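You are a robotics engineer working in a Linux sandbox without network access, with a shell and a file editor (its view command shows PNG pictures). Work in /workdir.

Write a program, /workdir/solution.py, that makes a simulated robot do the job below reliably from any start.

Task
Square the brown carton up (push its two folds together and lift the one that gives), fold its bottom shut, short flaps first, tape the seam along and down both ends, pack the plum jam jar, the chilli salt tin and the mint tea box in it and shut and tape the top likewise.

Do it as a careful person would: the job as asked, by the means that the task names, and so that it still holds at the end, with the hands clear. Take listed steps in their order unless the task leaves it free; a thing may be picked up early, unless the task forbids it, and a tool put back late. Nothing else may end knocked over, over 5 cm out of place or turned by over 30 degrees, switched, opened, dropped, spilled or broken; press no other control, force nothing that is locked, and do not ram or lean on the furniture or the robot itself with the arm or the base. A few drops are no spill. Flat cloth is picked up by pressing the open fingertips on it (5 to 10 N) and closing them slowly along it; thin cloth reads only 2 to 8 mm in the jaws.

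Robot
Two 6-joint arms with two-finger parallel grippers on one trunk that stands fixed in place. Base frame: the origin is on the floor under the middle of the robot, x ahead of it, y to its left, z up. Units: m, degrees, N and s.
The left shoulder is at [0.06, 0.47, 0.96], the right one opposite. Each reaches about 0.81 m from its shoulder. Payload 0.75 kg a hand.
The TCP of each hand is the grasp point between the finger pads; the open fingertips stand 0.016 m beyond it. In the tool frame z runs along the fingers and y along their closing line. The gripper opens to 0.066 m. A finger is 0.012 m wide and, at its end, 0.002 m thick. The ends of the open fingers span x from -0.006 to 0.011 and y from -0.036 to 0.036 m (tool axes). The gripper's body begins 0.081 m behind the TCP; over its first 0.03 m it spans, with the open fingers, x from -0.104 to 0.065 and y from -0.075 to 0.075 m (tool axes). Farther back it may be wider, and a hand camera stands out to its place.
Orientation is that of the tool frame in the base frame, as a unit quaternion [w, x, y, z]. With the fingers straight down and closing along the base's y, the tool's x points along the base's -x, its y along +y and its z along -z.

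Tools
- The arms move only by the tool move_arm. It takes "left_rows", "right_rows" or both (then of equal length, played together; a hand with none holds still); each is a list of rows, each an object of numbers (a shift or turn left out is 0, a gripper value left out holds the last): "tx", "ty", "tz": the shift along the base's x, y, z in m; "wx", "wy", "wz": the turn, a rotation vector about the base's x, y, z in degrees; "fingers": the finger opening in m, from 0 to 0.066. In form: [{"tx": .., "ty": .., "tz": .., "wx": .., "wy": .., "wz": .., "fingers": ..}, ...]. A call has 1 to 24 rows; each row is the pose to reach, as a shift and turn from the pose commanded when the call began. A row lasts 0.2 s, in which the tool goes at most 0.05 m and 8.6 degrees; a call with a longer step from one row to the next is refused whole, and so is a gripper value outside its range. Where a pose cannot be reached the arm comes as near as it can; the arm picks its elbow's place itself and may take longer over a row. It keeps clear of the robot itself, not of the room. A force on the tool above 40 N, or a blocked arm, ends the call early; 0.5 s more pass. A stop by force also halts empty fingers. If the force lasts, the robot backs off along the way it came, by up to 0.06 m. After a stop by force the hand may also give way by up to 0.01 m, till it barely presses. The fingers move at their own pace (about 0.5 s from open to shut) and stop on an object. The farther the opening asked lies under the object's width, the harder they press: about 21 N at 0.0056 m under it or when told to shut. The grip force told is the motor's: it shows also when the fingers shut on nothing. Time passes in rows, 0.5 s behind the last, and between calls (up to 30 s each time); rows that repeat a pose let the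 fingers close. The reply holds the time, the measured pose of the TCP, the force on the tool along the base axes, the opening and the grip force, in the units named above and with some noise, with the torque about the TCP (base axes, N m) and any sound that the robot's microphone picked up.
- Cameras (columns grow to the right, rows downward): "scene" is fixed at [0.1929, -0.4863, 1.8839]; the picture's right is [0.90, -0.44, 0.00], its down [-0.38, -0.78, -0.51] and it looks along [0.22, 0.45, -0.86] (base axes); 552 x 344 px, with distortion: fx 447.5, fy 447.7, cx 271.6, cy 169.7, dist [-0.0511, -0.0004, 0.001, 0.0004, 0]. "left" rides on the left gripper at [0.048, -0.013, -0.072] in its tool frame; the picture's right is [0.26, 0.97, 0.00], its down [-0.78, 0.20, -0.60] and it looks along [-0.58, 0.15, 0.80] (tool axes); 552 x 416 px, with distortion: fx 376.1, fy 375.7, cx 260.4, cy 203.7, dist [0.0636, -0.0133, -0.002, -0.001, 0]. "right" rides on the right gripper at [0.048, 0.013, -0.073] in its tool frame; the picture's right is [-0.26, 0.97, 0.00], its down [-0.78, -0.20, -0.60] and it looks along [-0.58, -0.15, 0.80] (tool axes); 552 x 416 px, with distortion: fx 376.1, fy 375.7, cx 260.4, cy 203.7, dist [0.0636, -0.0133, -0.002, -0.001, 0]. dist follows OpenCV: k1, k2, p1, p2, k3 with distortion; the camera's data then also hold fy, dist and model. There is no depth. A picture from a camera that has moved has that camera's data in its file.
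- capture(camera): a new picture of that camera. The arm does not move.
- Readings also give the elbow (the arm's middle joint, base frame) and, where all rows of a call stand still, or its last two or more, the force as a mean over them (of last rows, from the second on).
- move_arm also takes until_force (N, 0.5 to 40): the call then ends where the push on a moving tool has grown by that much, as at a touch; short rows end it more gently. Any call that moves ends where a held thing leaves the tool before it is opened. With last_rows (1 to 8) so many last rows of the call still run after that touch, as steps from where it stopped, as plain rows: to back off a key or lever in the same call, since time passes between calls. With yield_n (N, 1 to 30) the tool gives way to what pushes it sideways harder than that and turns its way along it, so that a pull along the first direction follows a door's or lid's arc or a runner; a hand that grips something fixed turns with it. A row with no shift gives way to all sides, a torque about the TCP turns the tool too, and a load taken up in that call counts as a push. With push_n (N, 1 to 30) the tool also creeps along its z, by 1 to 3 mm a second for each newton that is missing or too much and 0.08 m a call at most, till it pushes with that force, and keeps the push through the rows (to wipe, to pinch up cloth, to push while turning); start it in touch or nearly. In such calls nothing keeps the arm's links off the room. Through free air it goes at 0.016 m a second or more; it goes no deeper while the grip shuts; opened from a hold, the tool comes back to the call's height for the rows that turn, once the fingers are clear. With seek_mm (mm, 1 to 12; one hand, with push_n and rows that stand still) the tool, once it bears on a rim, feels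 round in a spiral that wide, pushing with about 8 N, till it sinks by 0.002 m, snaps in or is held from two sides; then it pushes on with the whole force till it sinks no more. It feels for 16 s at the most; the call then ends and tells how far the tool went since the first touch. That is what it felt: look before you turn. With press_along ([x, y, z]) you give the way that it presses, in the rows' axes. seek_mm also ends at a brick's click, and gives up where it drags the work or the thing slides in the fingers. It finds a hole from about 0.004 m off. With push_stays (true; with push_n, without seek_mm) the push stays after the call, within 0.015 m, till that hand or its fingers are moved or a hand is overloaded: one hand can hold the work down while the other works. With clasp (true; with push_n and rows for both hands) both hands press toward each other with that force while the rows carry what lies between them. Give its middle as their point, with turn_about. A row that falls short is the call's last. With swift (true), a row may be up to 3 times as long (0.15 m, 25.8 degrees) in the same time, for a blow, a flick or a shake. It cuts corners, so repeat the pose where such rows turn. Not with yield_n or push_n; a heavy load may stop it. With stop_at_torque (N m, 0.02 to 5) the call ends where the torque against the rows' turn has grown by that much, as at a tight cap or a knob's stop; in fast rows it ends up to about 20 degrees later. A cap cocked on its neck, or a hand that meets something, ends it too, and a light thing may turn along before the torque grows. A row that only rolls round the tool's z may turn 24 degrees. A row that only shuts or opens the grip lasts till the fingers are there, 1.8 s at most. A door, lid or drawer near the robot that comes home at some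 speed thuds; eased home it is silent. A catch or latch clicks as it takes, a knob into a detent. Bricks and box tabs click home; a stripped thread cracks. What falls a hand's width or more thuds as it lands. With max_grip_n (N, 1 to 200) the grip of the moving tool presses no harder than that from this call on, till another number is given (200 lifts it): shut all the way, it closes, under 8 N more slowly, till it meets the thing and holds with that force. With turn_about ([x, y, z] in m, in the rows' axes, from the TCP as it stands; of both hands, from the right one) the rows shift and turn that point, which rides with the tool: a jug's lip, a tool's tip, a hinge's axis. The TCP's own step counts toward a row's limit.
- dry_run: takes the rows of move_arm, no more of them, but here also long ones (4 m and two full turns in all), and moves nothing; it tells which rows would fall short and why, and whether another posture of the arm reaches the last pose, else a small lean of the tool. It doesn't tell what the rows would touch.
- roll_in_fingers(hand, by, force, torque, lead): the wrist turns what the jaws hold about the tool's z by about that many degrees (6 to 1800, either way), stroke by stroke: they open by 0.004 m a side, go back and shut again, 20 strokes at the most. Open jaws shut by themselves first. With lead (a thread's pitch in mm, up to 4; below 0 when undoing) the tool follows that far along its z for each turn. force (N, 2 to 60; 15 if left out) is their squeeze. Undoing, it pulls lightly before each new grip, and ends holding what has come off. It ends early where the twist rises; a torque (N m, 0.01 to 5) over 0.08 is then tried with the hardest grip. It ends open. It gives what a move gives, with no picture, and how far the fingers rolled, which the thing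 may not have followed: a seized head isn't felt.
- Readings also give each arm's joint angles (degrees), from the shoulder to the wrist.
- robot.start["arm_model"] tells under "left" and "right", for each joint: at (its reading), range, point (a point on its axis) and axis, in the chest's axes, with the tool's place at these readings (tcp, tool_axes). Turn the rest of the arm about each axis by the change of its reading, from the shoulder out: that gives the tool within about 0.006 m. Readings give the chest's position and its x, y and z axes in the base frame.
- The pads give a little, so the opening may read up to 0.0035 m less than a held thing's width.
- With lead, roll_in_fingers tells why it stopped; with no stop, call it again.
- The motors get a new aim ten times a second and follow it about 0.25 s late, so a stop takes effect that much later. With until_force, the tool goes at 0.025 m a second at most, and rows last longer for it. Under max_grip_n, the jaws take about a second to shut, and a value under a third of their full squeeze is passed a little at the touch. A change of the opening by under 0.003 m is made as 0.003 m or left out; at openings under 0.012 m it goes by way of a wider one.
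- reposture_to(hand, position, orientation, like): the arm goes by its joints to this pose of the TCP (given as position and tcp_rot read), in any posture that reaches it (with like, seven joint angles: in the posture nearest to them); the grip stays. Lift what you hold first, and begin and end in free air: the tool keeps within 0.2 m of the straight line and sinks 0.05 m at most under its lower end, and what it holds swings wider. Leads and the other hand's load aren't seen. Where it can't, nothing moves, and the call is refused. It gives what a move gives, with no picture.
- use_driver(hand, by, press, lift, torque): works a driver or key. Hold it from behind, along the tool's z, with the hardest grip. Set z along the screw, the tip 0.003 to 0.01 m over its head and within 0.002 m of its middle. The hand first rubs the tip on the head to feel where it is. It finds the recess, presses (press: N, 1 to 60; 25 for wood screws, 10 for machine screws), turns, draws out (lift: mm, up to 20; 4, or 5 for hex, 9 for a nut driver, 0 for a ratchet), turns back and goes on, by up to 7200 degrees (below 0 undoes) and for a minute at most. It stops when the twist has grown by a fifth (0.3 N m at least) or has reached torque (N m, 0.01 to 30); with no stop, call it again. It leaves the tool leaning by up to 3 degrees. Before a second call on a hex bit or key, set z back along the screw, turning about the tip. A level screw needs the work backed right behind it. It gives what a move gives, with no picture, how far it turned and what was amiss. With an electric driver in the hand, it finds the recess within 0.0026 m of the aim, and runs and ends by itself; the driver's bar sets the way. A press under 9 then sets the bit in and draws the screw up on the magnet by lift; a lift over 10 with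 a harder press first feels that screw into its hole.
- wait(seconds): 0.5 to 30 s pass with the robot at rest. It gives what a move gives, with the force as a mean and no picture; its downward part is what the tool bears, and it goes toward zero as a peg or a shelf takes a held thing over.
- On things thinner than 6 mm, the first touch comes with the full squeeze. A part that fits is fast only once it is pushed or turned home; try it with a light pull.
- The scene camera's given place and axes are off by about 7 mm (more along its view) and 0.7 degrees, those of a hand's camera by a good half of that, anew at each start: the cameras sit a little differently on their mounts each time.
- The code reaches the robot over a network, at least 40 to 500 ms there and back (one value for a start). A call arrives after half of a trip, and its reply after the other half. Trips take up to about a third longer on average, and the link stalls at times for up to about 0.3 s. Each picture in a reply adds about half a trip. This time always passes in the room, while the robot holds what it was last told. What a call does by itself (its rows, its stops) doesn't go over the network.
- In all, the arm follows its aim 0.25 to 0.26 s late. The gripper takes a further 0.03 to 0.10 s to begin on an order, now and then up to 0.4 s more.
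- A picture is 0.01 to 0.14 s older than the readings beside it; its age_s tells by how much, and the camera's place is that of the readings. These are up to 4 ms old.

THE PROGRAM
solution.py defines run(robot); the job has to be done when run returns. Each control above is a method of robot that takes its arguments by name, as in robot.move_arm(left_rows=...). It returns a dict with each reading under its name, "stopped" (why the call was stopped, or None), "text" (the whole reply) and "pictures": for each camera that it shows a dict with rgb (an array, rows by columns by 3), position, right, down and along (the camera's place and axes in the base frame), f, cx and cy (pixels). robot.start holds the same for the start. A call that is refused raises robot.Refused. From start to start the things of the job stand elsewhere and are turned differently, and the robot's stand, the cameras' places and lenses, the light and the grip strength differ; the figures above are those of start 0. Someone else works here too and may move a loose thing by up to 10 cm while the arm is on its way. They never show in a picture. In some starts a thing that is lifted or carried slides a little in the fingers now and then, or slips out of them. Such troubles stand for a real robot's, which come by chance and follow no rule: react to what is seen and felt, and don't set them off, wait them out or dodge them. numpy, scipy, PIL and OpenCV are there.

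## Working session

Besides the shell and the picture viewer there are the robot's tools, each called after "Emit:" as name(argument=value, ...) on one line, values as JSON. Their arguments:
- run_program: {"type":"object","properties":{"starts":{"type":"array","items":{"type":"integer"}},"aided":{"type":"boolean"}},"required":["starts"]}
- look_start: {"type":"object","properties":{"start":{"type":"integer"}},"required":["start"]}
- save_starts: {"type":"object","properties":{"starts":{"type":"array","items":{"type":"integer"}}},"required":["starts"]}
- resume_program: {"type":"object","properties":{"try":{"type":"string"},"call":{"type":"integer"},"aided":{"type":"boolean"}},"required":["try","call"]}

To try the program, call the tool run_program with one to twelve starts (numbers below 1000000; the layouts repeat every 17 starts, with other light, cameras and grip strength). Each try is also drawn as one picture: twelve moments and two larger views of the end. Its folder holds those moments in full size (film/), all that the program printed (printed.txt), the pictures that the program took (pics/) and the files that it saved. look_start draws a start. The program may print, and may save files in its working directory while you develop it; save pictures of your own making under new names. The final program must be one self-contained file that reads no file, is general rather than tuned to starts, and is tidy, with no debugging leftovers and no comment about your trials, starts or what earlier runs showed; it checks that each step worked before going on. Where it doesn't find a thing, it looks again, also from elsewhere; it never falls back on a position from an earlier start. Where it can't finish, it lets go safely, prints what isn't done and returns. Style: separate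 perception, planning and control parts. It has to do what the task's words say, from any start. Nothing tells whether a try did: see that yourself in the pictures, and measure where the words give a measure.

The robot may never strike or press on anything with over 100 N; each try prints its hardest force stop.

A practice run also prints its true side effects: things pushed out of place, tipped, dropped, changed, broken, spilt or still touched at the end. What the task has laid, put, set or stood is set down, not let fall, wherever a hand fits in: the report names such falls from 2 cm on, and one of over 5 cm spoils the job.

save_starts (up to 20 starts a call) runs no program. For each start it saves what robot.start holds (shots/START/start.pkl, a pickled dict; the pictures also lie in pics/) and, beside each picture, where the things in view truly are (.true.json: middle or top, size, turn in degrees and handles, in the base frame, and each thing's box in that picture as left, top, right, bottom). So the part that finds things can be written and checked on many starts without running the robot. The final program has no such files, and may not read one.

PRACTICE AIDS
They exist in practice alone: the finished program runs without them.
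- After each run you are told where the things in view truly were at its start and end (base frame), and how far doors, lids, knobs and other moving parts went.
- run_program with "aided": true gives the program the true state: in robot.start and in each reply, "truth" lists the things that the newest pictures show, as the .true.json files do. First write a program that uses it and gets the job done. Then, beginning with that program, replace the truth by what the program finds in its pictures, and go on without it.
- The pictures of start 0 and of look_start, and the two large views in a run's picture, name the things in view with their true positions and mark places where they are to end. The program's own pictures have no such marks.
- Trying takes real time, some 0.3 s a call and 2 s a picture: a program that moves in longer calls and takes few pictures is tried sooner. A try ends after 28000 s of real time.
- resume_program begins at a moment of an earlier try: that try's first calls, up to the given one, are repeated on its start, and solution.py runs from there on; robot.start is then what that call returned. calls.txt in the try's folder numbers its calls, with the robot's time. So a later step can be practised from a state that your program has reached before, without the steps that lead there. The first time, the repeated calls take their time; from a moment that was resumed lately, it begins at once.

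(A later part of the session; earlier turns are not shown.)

Emit:
run_program(starts=[277,265,267,173,266,280,281,282,283,284,285,286], aided=true)

```text
start 277: the program ran to its end; ended at 668 s after 388 calls; force stops 0; side effects: none; picture: runs/095_start277/film.png
truly, at the start (base frame, m): plum jam jar middle [0.368, -0.236, 0.775], turned -87.0 degrees; brown carton inside top [0.338, 0.18, 0.818], turned -99.0 degrees; chilli salt tin middle [0.458, -0.23, 0.77], turned -87.0 degrees; mint tea box middle [0.548, -0.225, 0.777], turned -87.0 degrees; brown carton left bottom flap middle [0.303, 0.216, 0.748], turned to 0.0 degrees (shut 90.0, open 0.0); brown carton front bottom flap middle [0.294, 0.187, 0.742], turned to 0.0 degrees (shut 90.0, open 0.0); brown carton left wall middle [0.384, 0.203, 0.748], turned to 2.0 degrees (shut 90.0, open 0.0); brown carton back bottom flap middle [0.27, 0.039, 0.751], turned to 0.0 degrees (shut 90.0, open 0.0); brown carton back wall middle [0.355, 0.025, 0.751], turned to 178.0 degrees (shut 90.0, open 0.0); brown carton left top flap middle [0.466, 0.189, 0.748], turned to 0.0 degrees (shut 90.0, open 0.0); brown carton front top flap middle [0.465, 0.159, 0.742], turned to 0.0 degrees (shut 90.0, open 0.0); brown carton right wall middle [0.35, -0.005, 0.744], turned to 2.0 degrees (shut 90.0, open 0.0); brown carton back top flap middle [0.44, 0.011, 0.751], turned to 0.0 degrees (shut 90.0, open 0.0); brown carton right top flap middle [0.431, -0.018, 0.744], turned to -0.0 degrees (shut 90.0, open 0.0); pantry tray middle [0.458, -0.23, 0.746], turned -87.0 degrees; red tape gun middle [0.431, 0.431, 0.769], turned -8.0 degrees
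truly, at the end (base frame, m): brown carton middle [0.353, 0.099, 0.864], turned -137.0 degrees; plum jam jar middle [0.368, -0.236, 0.775], turned -87.0 degrees; brown carton inside top [0.405, 0.042, 0.906], turned -137.0 degrees; chilli salt tin middle [0.458, -0.23, 0.77], turned -87.0 degrees; mint tea box middle [0.548, -0.225, 0.777], turned -87.0 degrees; red tape gun middle [0.423, 0.446, 0.769], turned 9.0 degrees; tea towel middle [0.534, -0.451, 0.752], its own corners [[0.391, -0.312, 0.741], [0.41, -0.555, 0.741], [0.662, -0.578, 0.741], [0.659, -0.345, 0.741]], 48% lying open; pantry tray middle [0.458, -0.23, 0.746], turned -87.0 degrees; brown carton front bottom flap middle [0.379, 0.071, 0.912], turned to 90.4 degrees (shut 90.0, open 0.0); brown carton left bottom flap middle [0.456, 0.089, 0.908], turned to 91.0 degrees (shut 90.0, open 0.0); brown carton left wall middle [0.484, 0.115, 0.864], turned to 90.0 degrees (shut 90.0, open 0.0)
truly, parts that move: brown carton left bottom flap turns from 90 (shut) to 0 (open) degrees: 0 at the start, -0.4 to 149 on the way, 91 at the end; brown carton front bottom flap turns from 90 (shut) to 0 (open) degrees: 0 at the start, 0 to 90.6 on the way, 90.4 at the end; brown carton left wall turns from 90 (shut) to 0 (open) degrees: 2 at the start, 2 to 135 on the way, 90 at the end; brown carton back bottom flap turns from 90 (shut) to 0 (open) degrees: 0 at the start, 0 to 90.5 on the way, 90.3 at the end; brown carton back wall turns from 90 (shut) to 0 (open) degrees: 178 at the start, 45 to 178 on the way, 90 at the end; brown carton left top flap turns from 90 (shut) to 0 (open) degrees: 0 at the start, 0 to 0 on the way, 0 at the end; brown carton front top flap turns from 90 (shut) to 0 (open) degrees: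 0 at the start, -0.5 to 2.5 on the way, 1 at the end; brown carton right wall turns from 90 (shut) to 0 (open) degrees: 2 at the start, 2 to 92.5 on the way, 90 at the end

start 265: the program ran to its end; ended at 924 s after 570 calls; force stops 0; side effects: none; picture: runs/095_start265/film.png
truly, at the start (base frame, m): plum jam jar middle [0.274, -0.305, 0.775], turned -83.0 degrees; brown carton inside top [0.354, 0.06, 0.818], turned -101.0 degrees; chilli salt tin middle [0.364, -0.293, 0.77], turned -83.0 degrees; mint tea box middle [0.453, -0.281, 0.777], turned -83.0 degrees; brown carton left bottom flap middle [0.32, 0.097, 0.748], turned to 0.0 degrees (shut 90.0, open 0.0); brown carton left wall middle [0.401, 0.081, 0.748], turned to 2.0 degrees (shut 90.0, open 0.0); brown carton front bottom flap middle [0.311, 0.068, 0.742], turned to 0.0 degrees (shut 90.0, open 0.0); brown carton left top flap middle [0.482, 0.066, 0.748], turned to 0.0 degrees (shut 90.0, open 0.0); brown carton back bottom flap middle [0.282, -0.079, 0.751], turned to 0.0 degrees (shut 90.0, open 0.0); brown carton front top flap middle [0.48, 0.035, 0.742], turned to 0.0 degrees (shut 90.0, open 0.0); brown carton back wall middle [0.367, -0.095, 0.751], turned to 178.0 degrees (shut 90.0, open 0.0); brown carton right wall middle [0.361, -0.125, 0.744], turned to 2.0 degrees (shut 90.0, open 0.0); brown carton back top flap middle [0.451, -0.112, 0.751], turned to 0.0 degrees (shut 90.0, open 0.0); pantry tray middle [0.364, -0.293, 0.746], turned -83.0 degrees; brown carton right top flap middle [0.442, -0.141, 0.744], turned to -0.0 degrees (shut 90.0, open 0.0); red tape gun middle [0.455, 0.326, 0.769], turned -3.0 degrees
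truly, at the end (base frame, m): brown carton middle [0.445, -0.027, 0.79], turned -128.0 degrees; tea towel middle [0.484, -0.551, 0.752], its own corners [[0.341, -0.412, 0.741], [0.36, -0.655, 0.741], [0.612, -0.678, 0.741], [0.609, -0.445, 0.741]], 48% lying open
truly, parts that move: brown carton left bottom flap turns from 90 (shut) to 0 (open) degrees: 0 at the start, -0.4 to 152.6 on the way, 89.7 at the end; brown carton left wall turns from 90 (shut) to 0 (open) degrees: 2 at the start, 2 to 135 on the way, 90.5 at the end; brown carton front bottom flap turns from 90 (shut) to 0 (open) degrees: 0 at the start, 0 to 90.6 on the way, 90 at the end; brown carton left top flap turns from 90 (shut) to 0 (open) degrees: 0 at the start, -53.8 to 106.7 on the way, 90 at the end; brown carton back bottom flap turns from 90 (shut) to 0 (open) degrees: 0 at the start, 0 to 90.1 on the way, 90 at the end; brown carton front top flap turns from 90 (shut) to 0 (open) degrees: 0 at the start, -51.9 to 89.8 on the way, 89.6 at the end; brown carton back wall turns from 90 (shut) to 0 (open) degrees: 178 at the start, 45 to 178 on the way, 89.5 at the end; brown carton right wall turns from 90 (shut) to 0 (open) degrees: 2 at the start, 2 to 92.3 on the way, 90.5 at the end
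Trouble in squaring the carton up: a move was cut short: stopped in row 1 (left hand): the held thing left the tool; the commanded pose is now the measured one.
Trouble in shutting and taping its top: tape is lacking at the far end.

start 267: the program ran to its end; ended at 774 s after 483 calls; force stops 0; side effects: none; picture: runs/095_start267/film.png
truly, at the start (base frame, m): brown carton middle [0.457, 0.08, 0.742], turned -90.0 degrees; plum jam jar middle [0.616, -0.231, 0.775], turned 102.0 degrees; brown carton inside top [0.415, 0.08, 0.818], turned -90.0 degrees; chilli salt tin middle [0.528, -0.25, 0.77], turned 102.0 degrees; mint tea box middle [0.44, -0.268, 0.777], turned 102.0 degrees; brown carton back bottom flap middle [0.371, -0.07, 0.751], turned to 0.0 degrees (shut 90.0, open 0.0); brown carton left bottom flap middle [0.374, 0.11, 0.748], turned to 0.0 degrees (shut 90.0, open 0.0); brown carton front bottom flap middle [0.37, 0.08, 0.742], turned to 0.0 degrees (shut 90.0, open 0.0); brown carton back wall middle [0.457, -0.07, 0.751], turned to 178.0 degrees (shut 90.0, open 0.0); brown carton left wall middle [0.457, 0.11, 0.748], turned to 2.0 degrees (shut 90.0, open 0.0); brown carton back top flap middle [0.543, -0.07, 0.751], turned to 0.0 degrees (shut 90.0, open 0.0); pantry tray middle [0.528, -0.25, 0.746], turned 102.0 degrees; brown carton left top flap middle [0.539, 0.11, 0.748], turned to 0.0 degrees (shut 90.0, open 0.0); brown carton front top flap middle [0.543, 0.08, 0.742], turned to 0.0 degrees (shut 90.0, open 0.0)
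truly, at the end (base frame, m): brown carton middle [0.451, -0.029, 0.79], turned -131.0 degrees
truly, parts that move: brown carton back bottom flap turns from 90 (shut) to 0 (open) degrees: 0 at the start, -1.3 to 90.4 on the way, 90 at the end; brown carton left bottom flap turns from 90 (shut) to 0 (open) degrees: 0 at the start, -0.8 to 154.8 on the way, 89.7 at the end; brown carton front bottom flap turns from 90 (shut) to 0 (open) degrees: 0 at the start, 0 to 90.4 on the way, 90 at the end; brown carton back wall turns from 90 (shut) to 0 (open) degrees: 178 at the start, 45 to 178 on the way, 92.6 at the end; brown carton left wall turns from 90 (shut) to 0 (open) degrees: 2 at the start, 2 to 135 on the way, 87.4 at the end; brown carton back top flap turns from 90 (shut) to 0 (open) degrees: 0 at the start, -43.3 to 90.3 on the way, 90.3 at the end; brown carton left top flap turns from 90 (shut) to 0 (open) degrees: 0 at the start, -56.3 to 108.9 on the way, 90 at the end; brown carton front top flap turns from 90 (shut) to 0 (open) degrees: 0 at the start, -53.4 to 90.3 on the way, 90.2 at the end

start 173: the program ran to its end; ended at 902 s after 525 calls; force stops 0; side effects: none; picture: runs/095_start173/film.png
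truly, at the start (base frame, m): brown carton middle [0.315, 0.12, 0.742], turned -90.0 degrees; plum jam jar middle [0.255, -0.26, 0.775], turned -90.0 degrees; brown carton inside top [0.272, 0.12, 0.818], turned -90.0 degrees; chilli salt tin middle [0.345, -0.26, 0.77], turned -90.0 degrees; mint tea box middle [0.435, -0.26, 0.777], turned -90.0 degrees; brown carton back wall middle [0.314, -0.03, 0.751], turned to 178.0 degrees (shut 90.0, open 0.0); brown carton left wall middle [0.315, 0.15, 0.748], turned to 2.0 degrees (shut 90.0, open 0.0); brown carton left bottom flap middle [0.232, 0.15, 0.748], turned to 0.0 degrees (shut 90.0, open 0.0); brown carton back top flap middle [0.401, -0.03, 0.751], turned to 0.0 degrees (shut 90.0, open 0.0); brown carton front bottom flap middle [0.228, 0.12, 0.742], turned to 0.0 degrees (shut 90.0, open 0.0); pantry tray middle [0.345, -0.26, 0.746], turned -90.0 degrees; brown carton back bottom flap middle [0.228, -0.03, 0.751], turned to 0.0 degrees (shut 90.0, open 0.0); brown carton left top flap middle [0.397, 0.15, 0.748], turned to 0.0 degrees (shut 90.0, open 0.0); brown carton front top flap middle [0.401, 0.12, 0.742], turned to 0.0 degrees (shut 90.0, open 0.0); red tape gun middle [0.356, 0.4, 0.769], turned 0.0 degrees
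truly, at the end (base frame, m): brown carton middle [0.448, -0.026, 0.79], turned -133.0 degrees; tea towel middle [0.434, -0.501, 0.752], its own corners [[0.291, -0.362, 0.741], [0.31, -0.605, 0.741], [0.562, -0.628, 0.741], [0.559, -0.395, 0.741]], 48% lying open; red tape gun middle [0.352, 0.4, 0.769], turned -1.0 degrees
truly, parts that move: brown carton back wall turns from 90 (shut) to 0 (open) degrees: 178 at the start, 45 to 178 on the way, 92.6 at the end; brown carton left wall turns from 90 (shut) to 0 (open) degrees: 2 at the start, 2 to 135 on the way, 87.4 at the end; brown carton left bottom flap turns from 90 (shut) to 0 (open) degrees: 0 at the start, -1.7 to 155.6 on the way, 89.7 at the end; brown carton back top flap turns from 90 (shut) to 0 (open) degrees: 0 at the start, -44.3 to 90.3 on the way, 90.3 at the end; brown carton front bottom flap turns from 90 (shut) to 0 (open) degrees: 0 at the start, 0 to 90.4 on the way, 90 at the end; brown carton back bottom flap turns from 90 (shut) to 0 (open) degrees: 0 at the start, -0.2 to 90 on the way, 90 at the end; brown carton left top flap turns from 90 (shut) to 0 (open) degrees: 0 at the start, -55.2 to 107.2 on the way, 90 at the end; brown carton front top flap turns from 90 (shut) to 0 (open) degrees: 0 at the start, -52.8 to 90.3 on the way, 90.3 at the end
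Trouble in shutting and taping its bottom: a move was cut short: stopped in row 13 (left hand): the held thing left the tool; the commanded pose is now the measured one.
Trouble in shutting and taping its top: a move was cut short: stopped in row 21 (left hand): the held thing left the tool; the commanded pose is now the measured one.
Trouble in letting go: a move was cut short: stopped in row 1 (left hand): the held thing left the tool; the commanded pose is now the measured one.

start 266: the program ran to its end; ended at 729 s after 462 calls; force stops 0; side effects: none; picture: runs/095_start266/film.png
truly, at the start (base frame, m): brown carton middle [0.471, 0.203, 0.742], turned -92.0 degrees; plum jam jar middle [0.646, -0.296, 0.775], turned 81.0 degrees; brown carton inside top [0.429, 0.205, 0.818], turned -92.0 degrees; chilli salt tin middle [0.557, -0.282, 0.77], turned 81.0 degrees; mint tea box middle [0.468, -0.268, 0.777], turned 81.0 degrees; brown carton right bottom flap middle [0.383, 0.026, 0.744], turned to -0.0 degrees (shut 90.0, open 0.0); brown carton left bottom flap middle [0.39, 0.236, 0.748], turned to 0.0 degrees (shut 90.0, open 0.0); brown carton front bottom flap middle [0.385, 0.206, 0.742], turned to 0.0 degrees (shut 90.0, open 0.0); brown carton right wall middle [0.465, 0.023, 0.744], turned to 2.0 degrees (shut 90.0, open 0.0); brown carton back bottom flap middle [0.38, 0.056, 0.751], turned to 0.0 degrees (shut 90.0, open 0.0); brown carton left wall middle [0.472, 0.233, 0.748], turned to 2.0 degrees (shut 90.0, open 0.0); brown carton back wall middle [0.466, 0.053, 0.751], turned to 178.0 degrees (shut 90.0, open 0.0); brown carton right top flap middle [0.548, 0.02, 0.744], turned to -0.0 degrees (shut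 90.0, open 0.0); pantry tray middle [0.557, -0.282, 0.746], turned 81.0 degrees; brown carton back top flap middle [0.553, 0.05, 0.751], turned to 0.0 degrees (shut 90.0, open 0.0); brown carton left top flap middle [0.555, 0.23, 0.748], turned to 0.0 degrees (shut 90.0, open 0.0)
truly, at the end (base frame, m): brown carton middle [0.455, -0.031, 0.79], turned -132.0 degrees; tea towel middle [0.534, -0.501, 0.752], its own corners [[0.391, -0.362, 0.741], [0.41, -0.605, 0.741], [0.662, -0.628, 0.741], [0.659, -0.395, 0.741]], 48% lying open
truly, parts that move: brown carton right bottom flap turns from 90 (shut) to 0 (open) degrees: -0 at the start, -0.2 to 154.7 on the way, 89.7 at the end; brown carton left bottom flap turns from 90 (shut) to 0 (open) degrees: 0 at the start, -1.5 to 150.6 on the way, 89.7 at the end; brown carton front bottom flap turns from 90 (shut) to 0 (open) degrees: 0 at the start, 0 to 90.5 on the way, 90 at the end; brown carton right wall turns from 90 (shut) to 0 (open) degrees: 2 at the start, 2 to 92.5 on the way, 87.4 at the end; brown carton back bottom flap turns from 90 (shut) to 0 (open) degrees: 0 at the start, 0 to 90 on the way, 90 at the end; brown carton left wall turns from 90 (shut) to 0 (open) degrees: 2 at the start, 2 to 135 on the way, 87.4 at the end; brown carton back wall turns from 90 (shut) to 0 (open) degrees: 178 at the start, 45 to 178 on the way, 92.6 at the end; brown carton right top flap turns from 90 (shut) to 0 (open) degrees: -0 at the start, -54.5 to 105.3 on the way, 90 at the end

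start 280: the program ran to its end; ended at 857 s after 492 calls; force stops 0; side effects: none; picture: runs/095_start280/film.png
truly, at the start (base frame, m): plum jam jar middle [0.368, -0.228, 0.775], turned -102.0 degrees; brown carton inside top [0.318, 0.139, 0.818], turned -109.0 degrees; chilli salt tin middle [0.456, -0.246, 0.77], turned -102.0 degrees; mint tea box middle [0.544, -0.264, 0.777], turned -102.0 degrees; brown carton left bottom flap middle [0.29, 0.181, 0.748], turned to 0.0 degrees (shut 90.0, open 0.0); brown carton left wall middle [0.368, 0.154, 0.748], turned to 2.0 degrees (shut 90.0, open 0.0); brown carton front bottom flap middle [0.277, 0.154, 0.742], turned to 0.0 degrees (shut 90.0, open 0.0); brown carton left top flap middle [0.446, 0.127, 0.748], turned to 0.0 degrees (shut 90.0, open 0.0); brown carton front top flap middle [0.44, 0.097, 0.742], turned to 0.0 degrees (shut 90.0, open 0.0); brown carton back wall middle [0.309, -0.016, 0.751], turned to 178.0 degrees (shut 90.0, open 0.0); brown carton back bottom flap middle [0.228, 0.012, 0.751], turned to 0.0 degrees (shut 90.0, open 0.0); brown carton back top flap middle [0.391, -0.045, 0.751], turned to 0.0 degrees (shut 90.0, open 0.0); pantry tray middle [0.456, -0.246, 0.746], turned -102.0 degrees; red tape gun middle [0.448, 0.439, 0.769], turned -22.0 degrees
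truly, at the end (base frame, m): brown carton middle [0.445, -0.028, 0.79], turned -133.0 degrees; tea towel middle [0.484, -0.501, 0.752], its own corners [[0.341, -0.362, 0.741], [0.36, -0.605, 0.741], [0.612, -0.628, 0.741], [0.609, -0.395, 0.741]], 48% lying open; red tape gun middle [0.45, 0.439, 0.769], turned -22.0 degrees
truly, parts that move: brown carton left bottom flap turns from 90 (shut) to 0 (open) degrees: 0 at the start, -0.7 to 151.1 on the way, 89.7 at the end; brown carton left wall turns from 90 (shut) to 0 (open) degrees: 2 at the start, 2 to 135 on the way, 87.4 at the end; brown carton front bottom flap turns from 90 (shut) to 0 (open) degrees: 0 at the start, 0 to 90.4 on the way, 90 at the end; brown carton left top flap turns from 90 (shut) to 0 (open) degrees: 0 at the start, -52.4 to 107.2 on the way, 90 at the end; brown carton front top flap turns from 90 (shut) to 0 (open) degrees: 0 at the start, -55.8 to 89.7 on the way, 89.6 at the end; brown carton back wall turns from 90 (shut) to 0 (open) degrees: 178 at the start, 45 to 178 on the way, 92.6 at the end; brown carton back bottom flap turns from 90 (shut) to 0 (open) degrees: 0 at the start, 0 to 90 on the way, 90 at the end; brown carton back top flap turns from 90 (shut) to 0 (open) degrees: 0 at the start, -47.5 to 90.3 on the way, 90.3 at the end

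start 281: the program ran to its end; ended at 1241 s after 651 calls; force stops 0; side effects: none; picture: runs/095_start281/film.png
truly, at the start (base frame, m): brown carton middle [0.415, 0.07, 0.742], turned -90.0 degrees; plum jam jar middle [0.583, -0.303, 0.775], turned 97.0 degrees; brown carton inside top [0.372, 0.07, 0.818], turned -90.0 degrees; chilli salt tin middle [0.494, -0.313, 0.77], turned 97.0 degrees; mint tea box middle [0.404, -0.324, 0.777], turned 97.0 degrees; brown carton left bottom flap middle [0.332, 0.1, 0.748], turned to 0.0 degrees (shut 90.0, open 0.0); brown carton front bottom flap middle [0.328, 0.07, 0.742], turned to 0.0 degrees (shut 90.0, open 0.0); brown carton left wall middle [0.415, 0.1, 0.748], turned to 2.0 degrees (shut 90.0, open 0.0); brown carton left top flap middle [0.497, 0.1, 0.748], turned to 0.0 degrees (shut 90.0, open 0.0); brown carton front top flap middle [0.501, 0.07, 0.742], turned to 0.0 degrees (shut 90.0, open 0.0); brown carton back bottom flap middle [0.328, -0.08, 0.751], turned to 0.0 degrees (shut 90.0, open 0.0); brown carton back wall middle [0.414, -0.08, 0.751], turned to 178.0 degrees (shut 90.0, open 0.0); brown carton right wall middle [0.414, -0.11, 0.744], turned to 2.0 degrees (shut 90.0, open 0.0); brown carton back top flap middle [0.501, -0.08, 0.751], turned to 0.0 degrees (shut 90.0, open 0.0); pantry tray middle [0.494, -0.313, 0.746], turned 97.0 degrees; red tape gun middle [0.456, 0.35, 0.769], turned 0.0 degrees
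truly, at the end (base frame, m): brown carton middle [0.456, -0.026, 0.79], turned -128.0 degrees; tea towel middle [0.534, -0.551, 0.752], its own corners [[0.391, -0.412, 0.741], [0.41, -0.655, 0.741], [0.662, -0.678, 0.741], [0.659, -0.445, 0.741]], 48% lying open
truly, parts that move: brown carton left bottom flap turns from 90 (shut) to 0 (open) degrees: 0 at the start, -0.3 to 153.8 on the way, 89.7 at the end; brown carton front bottom flap turns from 90 (shut) to 0 (open) degrees: 0 at the start, 0 to 90.8 on the way, 90 at the end; brown carton left wall turns from 90 (shut) to 0 (open) degrees: 2 at the start, 2 to 135 on the way, 89.4 at the end; brown carton left top flap turns from 90 (shut) to 0 (open) degrees: 0 at the start, -53.3 to 109.7 on the way, 90 at the end; brown carton front top flap turns from 90 (shut) to 0 (open) degrees: 0 at the start, -56.7 to 89.6 on the way, 89.3 at the end; brown carton back bottom flap turns from 90 (shut) to 0 (open) degrees: 0 at the start, 0 to 89.8 on the way, 89.8 at the end; brown carton back wall turns from 90 (shut) to 0 (open) degrees: 178 at the start, 45 to 178 on the way, 90.6 at the end; brown carton right wall turns from 90 (shut) to 0 (open) degrees: 2 at the start, 2 to 92.5 on the way, 89.4 at the end
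Trouble in shutting and taping its bottom: tape is lacking at the far end.
Trouble in shutting and taping its top: tape is lacking at the far end.

start 282: the program ran to its end; ended at 792 s after 497 calls; force stops 0; side effects: none; picture: runs/095_start282/film.png
truly, at the start (base frame, m): brown carton middle [0.395, 0.052, 0.742], turned -101.0 degrees; plum jam jar middle [0.274, -0.304, 0.775], turned -83.0 degrees; brown carton inside top [0.354, 0.06, 0.818], turned -101.0 degrees; chilli salt tin middle [0.364, -0.293, 0.77], turned -83.0 degrees; mint tea box middle [0.453, -0.281, 0.777], turned -83.0 degrees; brown carton left bottom flap middle [0.32, 0.097, 0.748], turned to 0.0 degrees (shut 90.0, open 0.0); brown carton left wall middle [0.401, 0.082, 0.748], turned to 2.0 degrees (shut 90.0, open 0.0); brown carton front bottom flap middle [0.311, 0.069, 0.742], turned to 0.0 degrees (shut 90.0, open 0.0); brown carton left top flap middle [0.482, 0.066, 0.748], turned to 0.0 degrees (shut 90.0, open 0.0); pantry tray middle [0.364, -0.293, 0.746], turned -83.0 degrees; brown carton back bottom flap middle [0.282, -0.079, 0.751], turned to 0.0 degrees (shut 90.0, open 0.0); brown carton front top flap middle [0.48, 0.036, 0.742], turned to 0.0 degrees (shut 90.0, open 0.0); brown carton back wall middle [0.367, -0.095, 0.751], turned to 178.0 degrees (shut 90.0, open 0.0); brown carton right wall middle [0.361, -0.125, 0.744], turned to 2.0 degrees (shut 90.0, open 0.0); brown carton right top flap middle [0.442, -0.14, 0.744], turned to -0.0 degrees (shut 90.0, open 0.0); brown carton back top flap middle [0.452, -0.112, 0.751], turned to 0.0 degrees (shut 90.0, open 0.0)
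truly, at the end (base frame, m): brown carton middle [0.453, -0.029, 0.79], turned -131.0 degrees; tea towel middle [0.484, -0.55, 0.752], its own corners [[0.341, -0.411, 0.741], [0.36, -0.654, 0.741], [0.612, -0.677, 0.741], [0.609, -0.445, 0.741]], 48% lying open
truly, parts that move: brown carton left bottom flap turns from 90 (shut) to 0 (open) degrees: 0 at the start, -0.2 to 153.2 on the way, 89.7 at the end; brown carton left wall turns from 90 (shut) to 0 (open) degrees: 2 at the start, 2 to 134.1 on the way, 87.4 at the end; brown carton front bottom flap turns from 90 (shut) to 0 (open) degrees: 0 at the start, 0 to 90.4 on the way, 90 at the end; brown carton left top flap turns from 90 (shut) to 0 (open) degrees: 0 at the start, -51.1 to 105.9 on the way, 90 at the end; brown carton back bottom flap turns from 90 (shut) to 0 (open) degrees: 0 at the start, 0 to 90.1 on the way, 90 at the end; brown carton front top flap turns from 90 (shut) to 0 (open) degrees: 0 at the start, -48.5 to 90.1 on the way, 90 at the end; brown carton back wall turns from 90 (shut) to 0 (open) degrees: 178 at the start, 45.9 to 178 on the way, 92.6 at the end; brown carton right wall turns from 90 (shut) to 0 (open) degrees: 2 at the start, 2 to 91 on the way, 87.4 at the end

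start 283: the program ran to its end; ended at 1993 s after 952 calls; force stops 0; side effects: none; picture: runs/095_start283/film.png
truly, at the start (base frame, m): brown carton middle [0.471, 0.203, 0.742], turned -92.0 degrees; plum jam jar middle [0.646, -0.296, 0.775], turned 81.0 degrees; brown carton inside top [0.429, 0.205, 0.818], turned -92.0 degrees; chilli salt tin middle [0.557, -0.282, 0.77], turned 81.0 degrees; mint tea box middle [0.468, -0.268, 0.777], turned 81.0 degrees; brown carton back bottom flap middle [0.38, 0.056, 0.751], turned to 0.0 degrees (shut 90.0, open 0.0); brown carton front bottom flap middle [0.385, 0.206, 0.742], turned to 0.0 degrees (shut 90.0, open 0.0); brown carton left bottom flap middle [0.39, 0.236, 0.748], turned to 0.0 degrees (shut 90.0, open 0.0); brown carton back wall middle [0.466, 0.053, 0.751], turned to 178.0 degrees (shut 90.0, open 0.0); brown carton left wall middle [0.472, 0.233, 0.748], turned to 2.0 degrees (shut 90.0, open 0.0); brown carton back top flap middle [0.553, 0.05, 0.751], turned to 0.0 degrees (shut 90.0, open 0.0); brown carton front top flap middle [0.558, 0.2, 0.742], turned to 0.0 degrees (shut 90.0, open 0.0); brown carton left top flap middle [0.555, 0.23, 0.748], turned to 0.0 degrees (shut 90.0, open 0.0); tea towel middle [0.534, -0.501, 0.752], its own corners [[0.391, -0.362, 0.741], [0.41, -0.605, 0.741], [0.662, -0.628, 0.741], [0.659, -0.395, 0.741]], 48% lying open
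truly, at the end (base frame, m): chilli salt tin middle [0.427, -0.002, 0.769], turned 119.0 degrees; red tape gun middle [0.338, 0.383, 0.785], turned 11.0 degrees; tea towel middle [0.534, -0.501, 0.752], its own corners [[0.391, -0.362, 0.741], [0.41, -0.605, 0.741], [0.662, -0.628, 0.741], [0.659, -0.395, 0.741]], 48% lying open; pantry tray middle [0.557, -0.282, 0.746], turned 81.0 degrees
truly, parts that move: brown carton back bottom flap turns from 90 (shut) to 0 (open) degrees: 0 at the start, 0 to 90.3 on the way, 90 at the end; brown carton front bottom flap turns from 90 (shut) to 0 (open) degrees: 0 at the start, 0 to 90.4 on the way, 90 at the end; brown carton left bottom flap turns from 90 (shut) to 0 (open) degrees: 0 at the start, -0.6 to 155.6 on the way, 89.7 at the end; brown carton back wall turns from 90 (shut) to 0 (open) degrees: 178 at the start, 45 to 178 on the way, 92.6 at the end; brown carton left wall turns from 90 (shut) to 0 (open) degrees: 2 at the start, 2 to 135 on the way, 87.4 at the end; brown carton back top flap turns from 90 (shut) to 0 (open) degrees: 0 at the start, -45.2 to 90.3 on the way, 52.8 at the end; brown carton front top flap turns from 90 (shut) to 0 (open) degrees: 0 at the start, -45.7 to 85.2 on the way, 49.7 at the end; brown carton left top flap turns from 90 (shut) to 0 (open) degrees: 0 at the start, -52.3 to 110.5 on the way, 88.7 at the end
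Trouble in shutting and taping its bottom: tape is lacking at the far end.
Trouble in shutting and taping its bottom: the roller is not to be seen by the seam.
Trouble in shutting and taping its bottom: a move was cut short: stopped in row 8 (left hand): the held thing left the tool; the commanded pose is now the measured one.
Trouble in picking up the fallen tape gun: the tape gun is not to be seen.
Trouble in picking up the fallen tape gun: the tape gun is not to be seen.
Trouble in picking up the fallen tape gun: the tape gun is not to be seen.
Trouble in picking up the fallen tape gun: the tape gun is not to be seen.
Trouble in shutting and taping its top: the tape gun is not to be seen.
Trouble in picking up the fallen tape gun: the tape gun is not to be seen.
Trouble in picking up the fallen tape gun: the tape gun is not to be seen.
Trouble in picking up the fallen tape gun: the tape gun is not to be seen.
Trouble in picking up the fallen tape gun: the tape gun is not to be seen.
Trouble in shutting and taping its top: the tape gun is not to be seen.
Trouble in picking up the fallen tape gun: the tape gun is not to be seen.
Trouble in picking up the fallen tape gun: the tape gun is not to be seen.
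Trouble in picking up the fallen tape gun: the tape gun is not to be seen.
Trouble in picking up the fallen tape gun: the tape gun is not to be seen.
Trouble in shutting and taping its top: a joint of the right arm would meet its limit.
Trouble in picking up the fallen tape gun: the tape gun is not to be seen.
Trouble in picking up the fallen tape gun: the tape gun is not to be seen.
Trouble in picking up the fallen tape gun: the tape gun is not to be seen.
Trouble in picking up the fallen tape gun: the tape gun is not to be seen.
Trouble in shutting and taping its top: no free way for the left and the right arm.
Trouble in picking up the fallen tape gun: the tape gun is not to be seen.
Trouble in picking up the fallen tape gun: the tape gun is not to be seen.
Trouble in picking up the fallen tape gun: the tape gun is not to be seen.
Trouble in picking up the fallen tape gun: the tape gun is not to be seen.

start 284: the program ran to its end; ended at 886 s after 529 calls; force stops 0; side effects: none; picture: runs/095_start284/film.png
truly, at the start (base frame, m): brown carton middle [0.457, 0.08, 0.742], turned -90.0 degrees; plum jam jar middle [0.616, -0.231, 0.775], turned 102.0 degrees; brown carton inside top [0.415, 0.08, 0.818], turned -90.0 degrees; chilli salt tin middle [0.528, -0.25, 0.77], turned 102.0 degrees; mint tea box middle [0.439, -0.268, 0.777], turned 102.0 degrees; brown carton left bottom flap middle [0.374, 0.11, 0.748], turned to 0.0 degrees (shut 90.0, open 0.0); brown carton front bottom flap middle [0.37, 0.08, 0.742], turned to 0.0 degrees (shut 90.0, open 0.0); brown carton back bottom flap middle [0.37, -0.07, 0.751], turned to 0.0 degrees (shut 90.0, open 0.0); brown carton left wall middle [0.457, 0.11, 0.748], turned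 to 2.0 degrees (shut 90.0, open 0.0); brown carton back wall middle [0.457, -0.07, 0.751], turned to 178.0 degrees (shut 90.0, open 0.0); brown carton left top flap middle [0.539, 0.11, 0.748], turned to 0.0 degrees (shut 90.0, open 0.0); brown carton front top flap middle [0.543, 0.08, 0.742], turned to 0.0 degrees (shut 90.0, open 0.0); brown carton back top flap middle [0.543, -0.07, 0.751], turned to 0.0 degrees (shut 90.0, open 0.0); pantry tray middle [0.528, -0.25, 0.746], turned 102.0 degrees
truly, at the end (base frame, m): brown carton middle [0.447, -0.029, 0.79], turned -131.0 degrees
truly, parts that move: brown carton left bottom flap turns from 90 (shut) to 0 (open) degrees: 0 at the start, -2.2 to 155.3 on the way, 89.7 at the end; brown carton front bottom flap turns from 90 (shut) to 0 (open) degrees: 0 at the start, 0 to 90.5 on the way, 90 at the end; brown carton back bottom flap turns from 90 (shut) to 0 (open) degrees: 0 at the start, 0 to 90.4 on the way, 90 at the end; brown carton left wall turns from 90 (shut) to 0 (open) degrees: 2 at the start, 2 to 135 on the way, 87.8 at the end; brown carton back wall turns from 90 (shut) to 0 (open) degrees: 178 at the start, 45 to 178 on the way, 92.2 at the end; brown carton left top flap turns from 90 (shut) to 0 (open) degrees: 0 at the start, -56.3 to 109.3 on the way, 90 at the end; brown carton front top flap turns from 90 (shut) to 0 (open) degrees: 0 at the start, -50.6 to 89.8 on the way, 89.7 at the end; brown carton back top flap turns from 90 (shut) to 0 (open) degrees: 0 at the start, -45.6 to 90.3 on the way, 90.3 at the end
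Trouble in shutting and taping its bottom: a move was cut short: stopped in row 7 (left hand): the held thing left the tool; the commanded pose is now the measured one.

start 285: the program ran to its end; ended at 777 s after 467 calls; force stops 0; side effects: none; picture: runs/095_start285/film.png
truly, at the start (base frame, m): brown carton middle [0.419, 0.06, 0.742], turned -113.0 degrees; plum jam jar middle [0.592, -0.313, 0.775], turned 86.0 degrees; brown carton inside top [0.38, 0.076, 0.818], turned -113.0 degrees; chilli salt tin middle [0.502, -0.307, 0.77], turned 86.0 degrees; mint tea box middle [0.412, -0.301, 0.777], turned 86.0 degrees; brown carton left bottom flap middle [0.355, 0.12, 0.748], turned to 0.0 degrees (shut 90.0, open 0.0); brown carton front bottom flap middle [0.34, 0.094, 0.742], turned to 0.0 degrees (shut 90.0, open 0.0); brown carton left wall middle [0.431, 0.087, 0.748], turned to 2.0 degrees (shut 90.0, open 0.0); brown carton back bottom flap middle [0.281, -0.044, 0.751], turned to 0.0 degrees (shut 90.0, open 0.0); brown carton left top flap middle [0.507, 0.055, 0.748], turned to 0.0 degrees (shut 90.0, open 0.0); brown carton back wall middle [0.36, -0.078, 0.751], turned to 178.0 degrees (shut 90.0, open 0.0); brown carton front top flap middle [0.498, 0.025, 0.742], turned to 0.0 degrees (shut 90.0, open 0.0); brown carton right top flap middle [0.424, -0.138, 0.744], turned to -0.0 degrees (shut 90.0, open 0.0); brown carton back top flap middle [0.439, -0.112, 0.751], turned to 0.0 degrees (shut 90.0, open 0.0); pantry tray middle [0.502, -0.307, 0.746], turned 86.0 degrees; red tape gun middle [0.532, 0.385, 0.769], turned 18.0 degrees
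truly, at the end (base frame, m): brown carton middle [0.455, -0.03, 0.79], turned -127.0 degrees; tea towel middle [0.534, -0.551, 0.752], its own corners [[0.391, -0.412, 0.741], [0.41, -0.655, 0.741], [0.662, -0.678, 0.741], [0.659, -0.445, 0.741]], 48% lying open
truly, parts that move: brown carton left bottom flap turns from 90 (shut) to 0 (open) degrees: 0 at the start, -0.7 to 155.4 on the way, 89.7 at the end; brown carton front bottom flap turns from 90 (shut) to 0 (open) degrees: 0 at the start, 0 to 90.6 on the way, 90.1 at the end; brown carton left wall turns from 90 (shut) to 0 (open) degrees: 2 at the start, 2 to 134.7 on the way, 90.2 at the end; brown carton back bottom flap turns from 90 (shut) to 0 (open) degrees: 0 at the start, 0 to 90.6 on the way, 90.2 at the end; brown carton left top flap turns from 90 (shut) to 0 (open) degrees: 0 at the start, -55.7 to 109.4 on the way, 90 at the end; brown carton back wall turns from 90 (shut) to 0 (open) degrees: 178 at the start, 45.3 to 178 on the way, 89.8 at the end; brown carton front top flap turns from 90 (shut) to 0 (open) degrees: 0 at the start, -46.8 to 89.9 on the way, 89.8 at the end; brown carton right top flap turns from 90 (shut) to 0 (open) degrees: -0 at the start, -49.2 to 100.9 on the way, 90 at the end

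start 286: the program ran to its end; ended at 720 s after 459 calls; force stops 0; side effects: none; picture: runs/095_start286/film.png
truly, at the start (base frame, m): brown carton middle [0.445, 0.096, 0.742], turned -83.0 degrees; plum jam jar middle [0.391, -0.254, 0.775], turned -90.0 degrees; brown carton inside top [0.403, 0.091, 0.818], turned -83.0 degrees; chilli salt tin middle [0.481, -0.255, 0.77], turned -90.0 degrees; mint tea box middle [0.571, -0.255, 0.777], turned -90.0 degrees; brown carton left bottom flap middle [0.359, 0.115, 0.748], turned to 0.0 degrees (shut 90.0, open 0.0); brown carton front bottom flap middle [0.359, 0.085, 0.742], turned to 0.0 degrees (shut 90.0, open 0.0); brown carton left wall middle [0.441, 0.126, 0.748], turned to 2.0 degrees (shut 90.0, open 0.0); brown carton back bottom flap middle [0.379, -0.064, 0.751], turned to 0.0 degrees (shut 90.0, open 0.0); brown carton left top flap middle [0.523, 0.137, 0.748], turned to 0.0 degrees (shut 90.0, open 0.0); brown carton front top flap middle [0.531, 0.107, 0.742], turned to 0.0 degrees (shut 90.0, open 0.0); brown carton back wall middle [0.464, -0.052, 0.751], turned to 178.0 degrees (shut 90.0, open 0.0); brown carton back top flap middle [0.55, -0.041, 0.751], turned to 0.0 degrees (shut 90.0, open 0.0); red tape gun middle [0.514, 0.379, 0.769], turned 12.0 degrees; tea towel middle [0.584, -0.501, 0.752], its own corners [[0.441, -0.362, 0.741], [0.46, -0.605, 0.741], [0.712, -0.628, 0.741], [0.709, -0.395, 0.741]], 48% lying open
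truly, at the end (base frame, m): brown carton middle [0.456, -0.037, 0.79], turned -132.0 degrees
truly, parts that move: brown carton left bottom flap turns from 90 (shut) to 0 (open) degrees: 0 at the start, -0.5 to 149.9 on the way, 89.7 at the end; brown carton front bottom flap turns from 90 (shut) to 0 (open) degrees: 0 at the start, 0 to 90.4 on the way, 90 at the end; brown carton left wall turns from 90 (shut) to 0 (open) degrees: 2 at the start, 2 to 135 on the way, 87.4 at the end; brown carton back bottom flap turns from 90 (shut) to 0 (open) degrees: 0 at the start, 0 to 90 on the way, 90 at the end; brown carton left top flap turns from 90 (shut) to 0 (open) degrees: 0 at the start, -52.5 to 107.6 on the way, 90 at the end; brown carton front top flap turns from 90 (shut) to 0 (open) degrees: 0 at the start, -52.2 to 89.8 on the way, 89.7 at the end; brown carton back wall turns from 90 (shut) to 0 (open) degrees: 178 at the start, 45 to 178 on the way, 92.6 at the end; brown carton back top flap turns from 90 (shut) to 0 (open) degrees: 0 at the start, -44.3 to 90.3 on the way, 90.3 at the end
```

```bash
cd /workdir; grep -E "VARIANT" runs/095_start277/dev.txt; for s in 265 281 283 173 284 280; do echo == $s; grep -E "TROUBLE|find_bare|BAD" runs/095_start$s/dev.txt | cut -c1-170 | uniq | head -12; done
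```

```text
VARIANT {'left': (30, 90, 0.066), 'right': (45, 90, 0.066)} asked -20 got [-0 1 0] [-2 2 0]
VARIANT {'left': (15, 90, 0.066), 'right': (45, 90, 0.066)} failed no free way for the left and the right arm
VARIANT {'left': (30, -90, 0.066), 'right': (45, 90, 0.066)} asked -20 got [0 4 0] [-1 3 0]
VARIANT {'left': (45, -90, 0.066), 'right': (30, 90, 0.066)} asked 20 got [1 3 0] [1 5 0]
VARIANT {'left': (45, -90, 0.066), 'right': (45, 90, 0.0)} asked -20 got [-3 4 0] [-4 3 0]
VARIANT {'left': (30, 90, 0.0), 'right': (45, 90, 0.066)} asked 20 got [-1 2 0] [-1 4 0]
VARIANT {'left': (45, -90, 0.066), 'right': (30, 90, 0.0)} asked 20 got [-2 2 0] [-3 4 0]
VARIANT {'left': (45, -90, 0.066), 'right': (48, 20, 0.0)} asked 20 got [-2 2 17] [15 5 20]
VARIANT {'left': (30, 90, 0.066), 'right': (30, 90, 0.066)} asked -20 got [-1 2 0] [-1 3 0]
== 265
TROUBLE put_gun a move was cut short: stopped in row 1 (left hand): the held thing left the tool; the commanded pose is now the measured one
  = find_bare {'near end': 0, 'far end': 0, 'near half': 0, 'far half': 0}
  = find_bare {'near end': 0, 'far end': 1, 'near half': 0, 'far half': 0}
TROUBLE close tape is lacking at the far end
  = find_bare {'near end': 0, 'far end': 1, 'near half': 0, 'far half': 0}
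  = find_bare {'near end': 0, 'far end': 0, 'near half': 0, 'far half': 0}
== 281
  = plum jam jar pics 16.. shares [0.18, 0.9, 0.9] cpu 0.3 found [485 -315 806] -0.1 true [583 -303 806] 7.0 BAD
  = chilli salt tin pics 17.. shares [0.22, 0.76, 0.77] cpu 0.3 found [580 -305 796] 0.0 true [494 -313 796] 7.0 BAD
  = find_bare {'near end': 0, 'far end': 2, 'near half': 0, 'far half': 0}
TROUBLE close tape is lacking at the far end
  = find_bare {'near end': 0, 'far end': 2, 'near half': 0, 'far half': 0}
  = find_bare {'near end': 0, 'far end': 0, 'near half': 0, 'far half': 0}
  = find_bare {'near end': 0, 'far end': 2, 'near half': 0, 'far half': 0}
TROUBLE close tape is lacking at the far end
  = find_bare {'near end': 0, 'far end': 2, 'near half': 0, 'far half': 0}
  = find_bare {'near end': 0, 'far end': 0, 'near half': 0, 'far half': 0}
== 283
  = plum jam jar pics 16.. shares [0.24, 0.89, 0.89] cpu 0.3 found [553 -277 806] -0.1 true [646 -296 806] -9.0 BAD
  = chilli salt tin pics 17.. shares [0.23, 0.74, 0.77] cpu 0.3 found [644 -296 796] -0.2 true [557 -282 796] -9.0 BAD
  = find_bare {'near end': 0, 'far end': 2, 'near half': 0, 'far half': 0}
TROUBLE close tape is lacking at the far end
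  = find_bare {'near end': 0, 'far end': 2, 'near half': 0, 'far half': 0}
TROUBLE aim_roller the roller is not to be seen by the seam
  = find_bare {'near end': 0, 'far end': 2, 'near half': 0, 'far half': 0}
TROUBLE put_gun a move was cut short: stopped in row 8 (left hand): the held thing left the tool; the commanded pose is now the measured one
TROUBLE recover_gun the tape gun is not to be seen
  = find_bare {'near end': 0, 'far end': 0, 'near half': 0, 'far half': 0}
TROUBLE take_gun the tape gun is not to be seen
TROUBLE recover_gun the tape gun is not to be seen
== 173
  = plum jam jar pics 16.. shares [0.19, 0.87, 0.9] cpu 0.3 found [336 -257 806] -0.1 true [255 -260 806] 0.0 BAD
  = chilli salt tin pics 17.. shares [0.17, 0.93, 0.9] cpu 0.3 found [247 -257 796] -0.3 true [345 -260 796] 0.0 BAD
TROUBLE put_gun a move was cut short: stopped in row 13 (left hand): the held thing left the tool; the commanded pose is now the measured one
  = find_bare {'near end': 0, 'far end': 0, 'near half': 0, 'far half': 0}
TROUBLE put_gun a move was cut short: stopped in row 21 (left hand): the held thing left the tool; the commanded pose is now the measured one
TROUBLE let_go a move was cut short: stopped in row 1 (left hand): the held thing left the tool; the commanded pose is now the measured one
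  = find_bare {'near end': 0, 'far end': 0, 'near half': 0, 'far half': 0}
== 284
  = plum jam jar pics 16.. shares [0.16, 0.91, 0.97] cpu 0.3 found [523 -246 806] -0.2 true [616 -231 806] 12.0 BAD
  = chilli salt tin pics 17.. shares [0.24, 0.77, 0.82] cpu 0.4 found [616 -232 796] 0.2 true [528 -250 796] 12.0 BAD
TROUBLE take_gun a move was cut short: stopped in row 7 (left hand): the held thing left the tool; the commanded pose is now the measured one
  = find_bare {'near end': 0, 'far end': 0, 'near half': 0, 'far half': 0}
== 280
  = plum jam jar pics 16.. shares [0.92] cpu 0.2 found [456 -248 806] -0.0 true [368 -228 806] -12.0 BAD
  = chilli salt tin pics 17.. shares [0.24, 0.85, 0.86] cpu 0.3 found [373 -230 796] 0.0 true [456 -246 796] -12.0 BAD
  = find_bare {'near end': 0, 'far end': 0, 'near half': 0, 'far half': 0}
  = mint tea box pics 113.. shares [0.81] cpu 0.2 found [547 -267 810] -19.2 true [544 -264 810] -12.0 BAD
  = find_bare {'near end': 0, 'far end': 0, 'near half': 0, 'far half': 0}
```

```bash
cd /workdir; f(){ grep -E "tape_far_end|lay roll|find_bare" runs/095_start$1/dev.txt | grep -v "^>" | awk -v k=$2 '/find_bare/{if(seen){n++}; seen=0; if(n==k){print; exit}; next} {seen=1} n==k-1{print}' | tail -${3:-13} | cut -c8-170; }; echo 281 bottom; f 281 1; echo 283; f 283 1; echo 265 top;  f 265 2; echo 286 ok; f 286 1
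```

```text
281 bottom
lay roll n1 L lack[4 4 1] w21.8 roller [-1 -6 11] TRUE [-5 -8 11] lean 10 tilt 92 t6 0.03 push[0 0 -9] | [385 39 864] -46.0 bot 0 [97 96 91 90] 
lay roll n21 L lack[2 3 1] w21.8 roller [1 74 10] TRUE [-2 69 12] lean 24 tilt 92 t6 0.22 push[0 0 -9] | [385 39 864] -46.0 bot 0 [97 95 91 90] !rip, rip
lay roll n6 L lack[2 4 2] w21.8 roller [-1 86 9] TRUE [-4 79 11] lean 29 tilt 92 t6 0.27 push[0 0 -9] | [385 39 864] -46.0 bot 0 [96 95 91 90] !rip
tape_far_end roll n7 L lack[2 3 5] w21.8 roller [-1 99 6] TRUE [-5 89 11] lean 37 tilt 92 t6 0.42 push[0 0 -10]  !rip
tape_far_end roll n6 L lack[1 1 5] w22.0 roller [-2 112 6] TRUE [-2 104 12] lean 44 tilt 92 t6 0.06 push[0 0 -5]  
tape_far_end roll n14 L lack[1 1 -0] w21.8 roller [-1 126 -9] TRUE [-3 124 -8] lean 57 tilt 92 t6 -0.19 push[0 0 -1]  
tape_far_end roll n3 L lack[5 5 -3] w22.8 roller [-2 111 -2] TRUE [1 121 -17] lean 56 tilt 91 t6 -0.60 push[-0 -8 0]  
lay roll n2 L lack[4 7 -5] w22.9 roller [1 110 11] TRUE [6 122 -6] lean 55 tilt 91 t6 -0.61 push[-0 -8 0]  !rip
lay roll n8 L lack[4 8 -2] w22.9 roller [1 109 -37] TRUE [6 121 -52] lean 55 tilt 91 t6 -0.55 push[-0 -8 0]  
tape_far_end roll n9 L lack[0 2 2] w22.9 roller [0 107 -42] TRUE [4 123 -55] lean 42 tilt 92 t6 -0.41 push[-0 -4 -0]  !snap
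tape_far_end roll n4 L lack[-1 -0 3] w22.9 roller [0 150 -42] TRUE [4 167 -51] lean 29 tilt 92 t6 -0.19 push[0 0 0]  
tape_far_end roll n6 L lack[1 -0 -1] w22.9 roller [-1 164 41] TRUE [3 181 35] lean 24 tilt 93 t6 -0.18 push[0 0 0]  
d_bare {'near end': 0, 'far end': 2, 'near half': 0, 'far half': 0}
283
lay roll n1 L lack[3 3 -0] w21.6 roller [-0 -5 12] TRUE [-1 -2 11] lean 10 tilt 90 t6 0.05 push[0 0 -9]  
lay roll n21 L lack[2 4 -0] w22.0 roller [0 72 12] TRUE [-1 70 11] lean 24 tilt 90 t6 0.26 push[0 0 -9]  !rip, rip
lay roll n6 L lack[2 4 1] w22.0 roller [1 86 10] TRUE [-1 80 10] lean 30 tilt 90 t6 0.39 push[0 0 -9]  !rip
tape_far_end roll n7 L lack[2 4 4] w22.0 roller [-1 98 8] TRUE [-2 89 11] lean 38 tilt 90 t6 0.48 push[0 0 -10]  
tape_far_end roll n6 L lack[2 1 4] w22.0 roller [-3 111 7] TRUE [-3 102 11] lean 44 tilt 90 t6 0.16 push[0 0 -5]  !rip
tape_far_end roll n14 L lack[1 2 1] w21.6 roller [-0 126 -11] TRUE [-2 126 -13] lean 57 tilt 91 t6 -0.24 push[0 0 -1]  
tape_far_end roll n3 L lack[4 5 -3] w22.3 roller [-0 112 -4] TRUE [-1 120 -16] lean 56 tilt 91 t6 -0.63 push[0 -8 0]  
lay roll n1 L lack[6 7 -2] w23.0 roller [-2 109 0] TRUE [-3 122 -18] lean 55 tilt 90 t6 -0.66 push[0 -8 0]  
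lay roll n8 L lack[5 9 -3] w23.0 roller [1 108 -43] TRUE [-1 119 -60] lean 56 tilt 90 t6 -0.51 push[0 -8 0]  !snap, rip
tape_far_end roll n9 L lack[1 5 3] w23.0 roller [2 106 -49] TRUE [0 120 -63] lean 43 tilt 90 t6 -0.42 push[-0 -4 -0]  !snap
tape_far_end roll n5 L lack[-2 1 2] w23.0 roller [1 150 -42] TRUE [0 168 -53] lean 29 tilt 90 t6 -0.24 push[0 0 0]  
tape_far_end roll n6 L lack[2 1 1] w23.0 roller [0 163 40] TRUE [-0 181 31] lean 24 tilt 91 t6 -0.19 push[0 0 0]  
d_bare {'near end': 0, 'far end': 2, 'near half': 0, 'far half': 0}
265 top
lay roll n21 L lack[2 2 -0] w21.8 roller [-1 74 12] TRUE [-3 73 12] lean 23 tilt 91 t6 0.26 push[0 0 -9]  !rip, rip
lay roll n6 L lack[2 5 3] w22.0 roller [-1 84 9] TRUE [-4 79 11] lean 30 tilt 91 t6 0.33 push[0 0 -9]  
tape_far_end roll n7 L lack[2 2 7] w22.5 roller [-4 101 4] TRUE [-4 88 11] lean 39 tilt 91 t6 0.33 push[0 0 -10]  !rip
tape_far_end roll n1 L lack[3 3 8] w22.5 roller [-4 101 3] TRUE [-4 88 11] lean 39 tilt 91 t6 0.33 push[0 0 -10]  
tape_far_end roll n6 L lack[2 1 6] w22.1 roller [-3 111 5] TRUE [-3 104 10] lean 45 tilt 91 t6 0.13 push[0 0 -5]  
tape_far_end roll n15 L lack[1 0 3] w21.8 roller [-1 127 -11] TRUE [-1 128 -13] lean 57 tilt 91 t6 -0.20 push[0 0 -1]  
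tape_far_end roll n3 L lack[5 9 -2] w23.1 roller [-2 108 -3] TRUE [1 121 -20] lean 55 tilt 91 t6 -0.52 push[-0 -8 0]  
lay roll n3 L lack[5 9 2] w23.2 roller [-2 107 7] TRUE [-1 121 -10] lean 55 tilt 91 t6 -0.62 push[-0 -8 0]  !rip
lay roll n8 L lack[5 10 -2] w23.2 roller [-2 107 -35] TRUE [-2 121 -53] lean 55 tilt 91 t6 -0.52 push[-0 -8 0]  
tape_far_end roll n10 L lack[0 3 3] w23.2 roller [-1 104 -40] TRUE [-1 121 -54] lean 43 tilt 92 t6 -0.46 push[0 -4 -0]  !snap, rip, snap
tape_far_end roll n4 L lack[-0 0 3] w23.0 roller [-1 148 -42] TRUE [2 167 -51] lean 30 tilt 92 t6 -0.17 push[0 0 0]  
tape_far_end roll n6 L lack[1 -1 4] w22.7 roller [-2 164 36] TRUE [4 181 29] lean 25 tilt 93 t6 -0.16 push[0 0 0]  
d_bare {'near end': 0, 'far end': 1, 'near half': 0, 'far half': 0}
286 ok
lay roll n21 L lack[1 3 0] w21.7 roller [1 74 11] TRUE [-0 73 12] lean 23 tilt 91 t6 0.25 push[0 0 -9]  !rip, rip, rip
lay roll n6 L lack[3 5 2] w21.8 roller [1 84 10] TRUE [-1 80 11] lean 29 tilt 90 t6 0.37 push[0 0 -9]  
tape_far_end roll n7 L lack[2 5 5] w21.8 roller [-1 98 7] TRUE [-1 90 11] lean 37 tilt 90 t6 0.39 push[0 0 -10]  
tape_far_end roll n6 L lack[-2 -1 4] w21.8 roller [-2 116 6] TRUE [1 110 10] lean 43 tilt 90 t6 -0.13 push[0 0 -5]  !rip
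tape_far_end roll n14 L lack[-0 -0 1] w21.7 roller [-0 127 -9] TRUE [-0 125 -8] lean 58 tilt 91 t6 -0.29 push[0 0 -1]  
tape_far_end roll n3 L lack[2 4 -1] w22.2 roller [1 115 -4] TRUE [2 121 -13] lean 57 tilt 91 t6 -0.64 push[-0 -8 0]  !rip
lay roll n1 L lack[3 7 -0] w22.8 roller [1 111 1] TRUE [2 121 -14] lean 56 tilt 90 t6 -0.63 push[-0 -8 0]  
lay roll n8 L lack[4 8 -4] w22.8 roller [2 110 -40] TRUE [4 120 -55] lean 56 tilt 91 t6 -0.53 push[-0 -8 0]  !rip
tape_far_end roll n9 L lack[2 5 3] w22.8 roller [1 107 -46] TRUE [4 120 -58] lean 43 tilt 90 t6 -0.34 push[-0 -4 -0]  
tape_far_end roll n5 L lack[1 4 1] w22.8 roller [1 108 -46] TRUE [5 123 -56] lean 37 tilt 91 t6 -0.39 push[0 -4 -0]  !snap
tape_far_end roll n3 L lack[-0 0 4] w22.8 roller [-1 149 -43] TRUE [5 166 -52] lean 29 tilt 91 t6 -0.21 push[0 0 0]  
tape_far_end roll n6 L lack[-0 -1 -1] w22.8 roller [-1 165 41] TRUE [7 182 34] lean 25 tilt 91 t6 -0.21 push[0 0 0]  
d_bare {'near end': 0, 'far end': 0, 'near half': 0, 'far half': 0}
```

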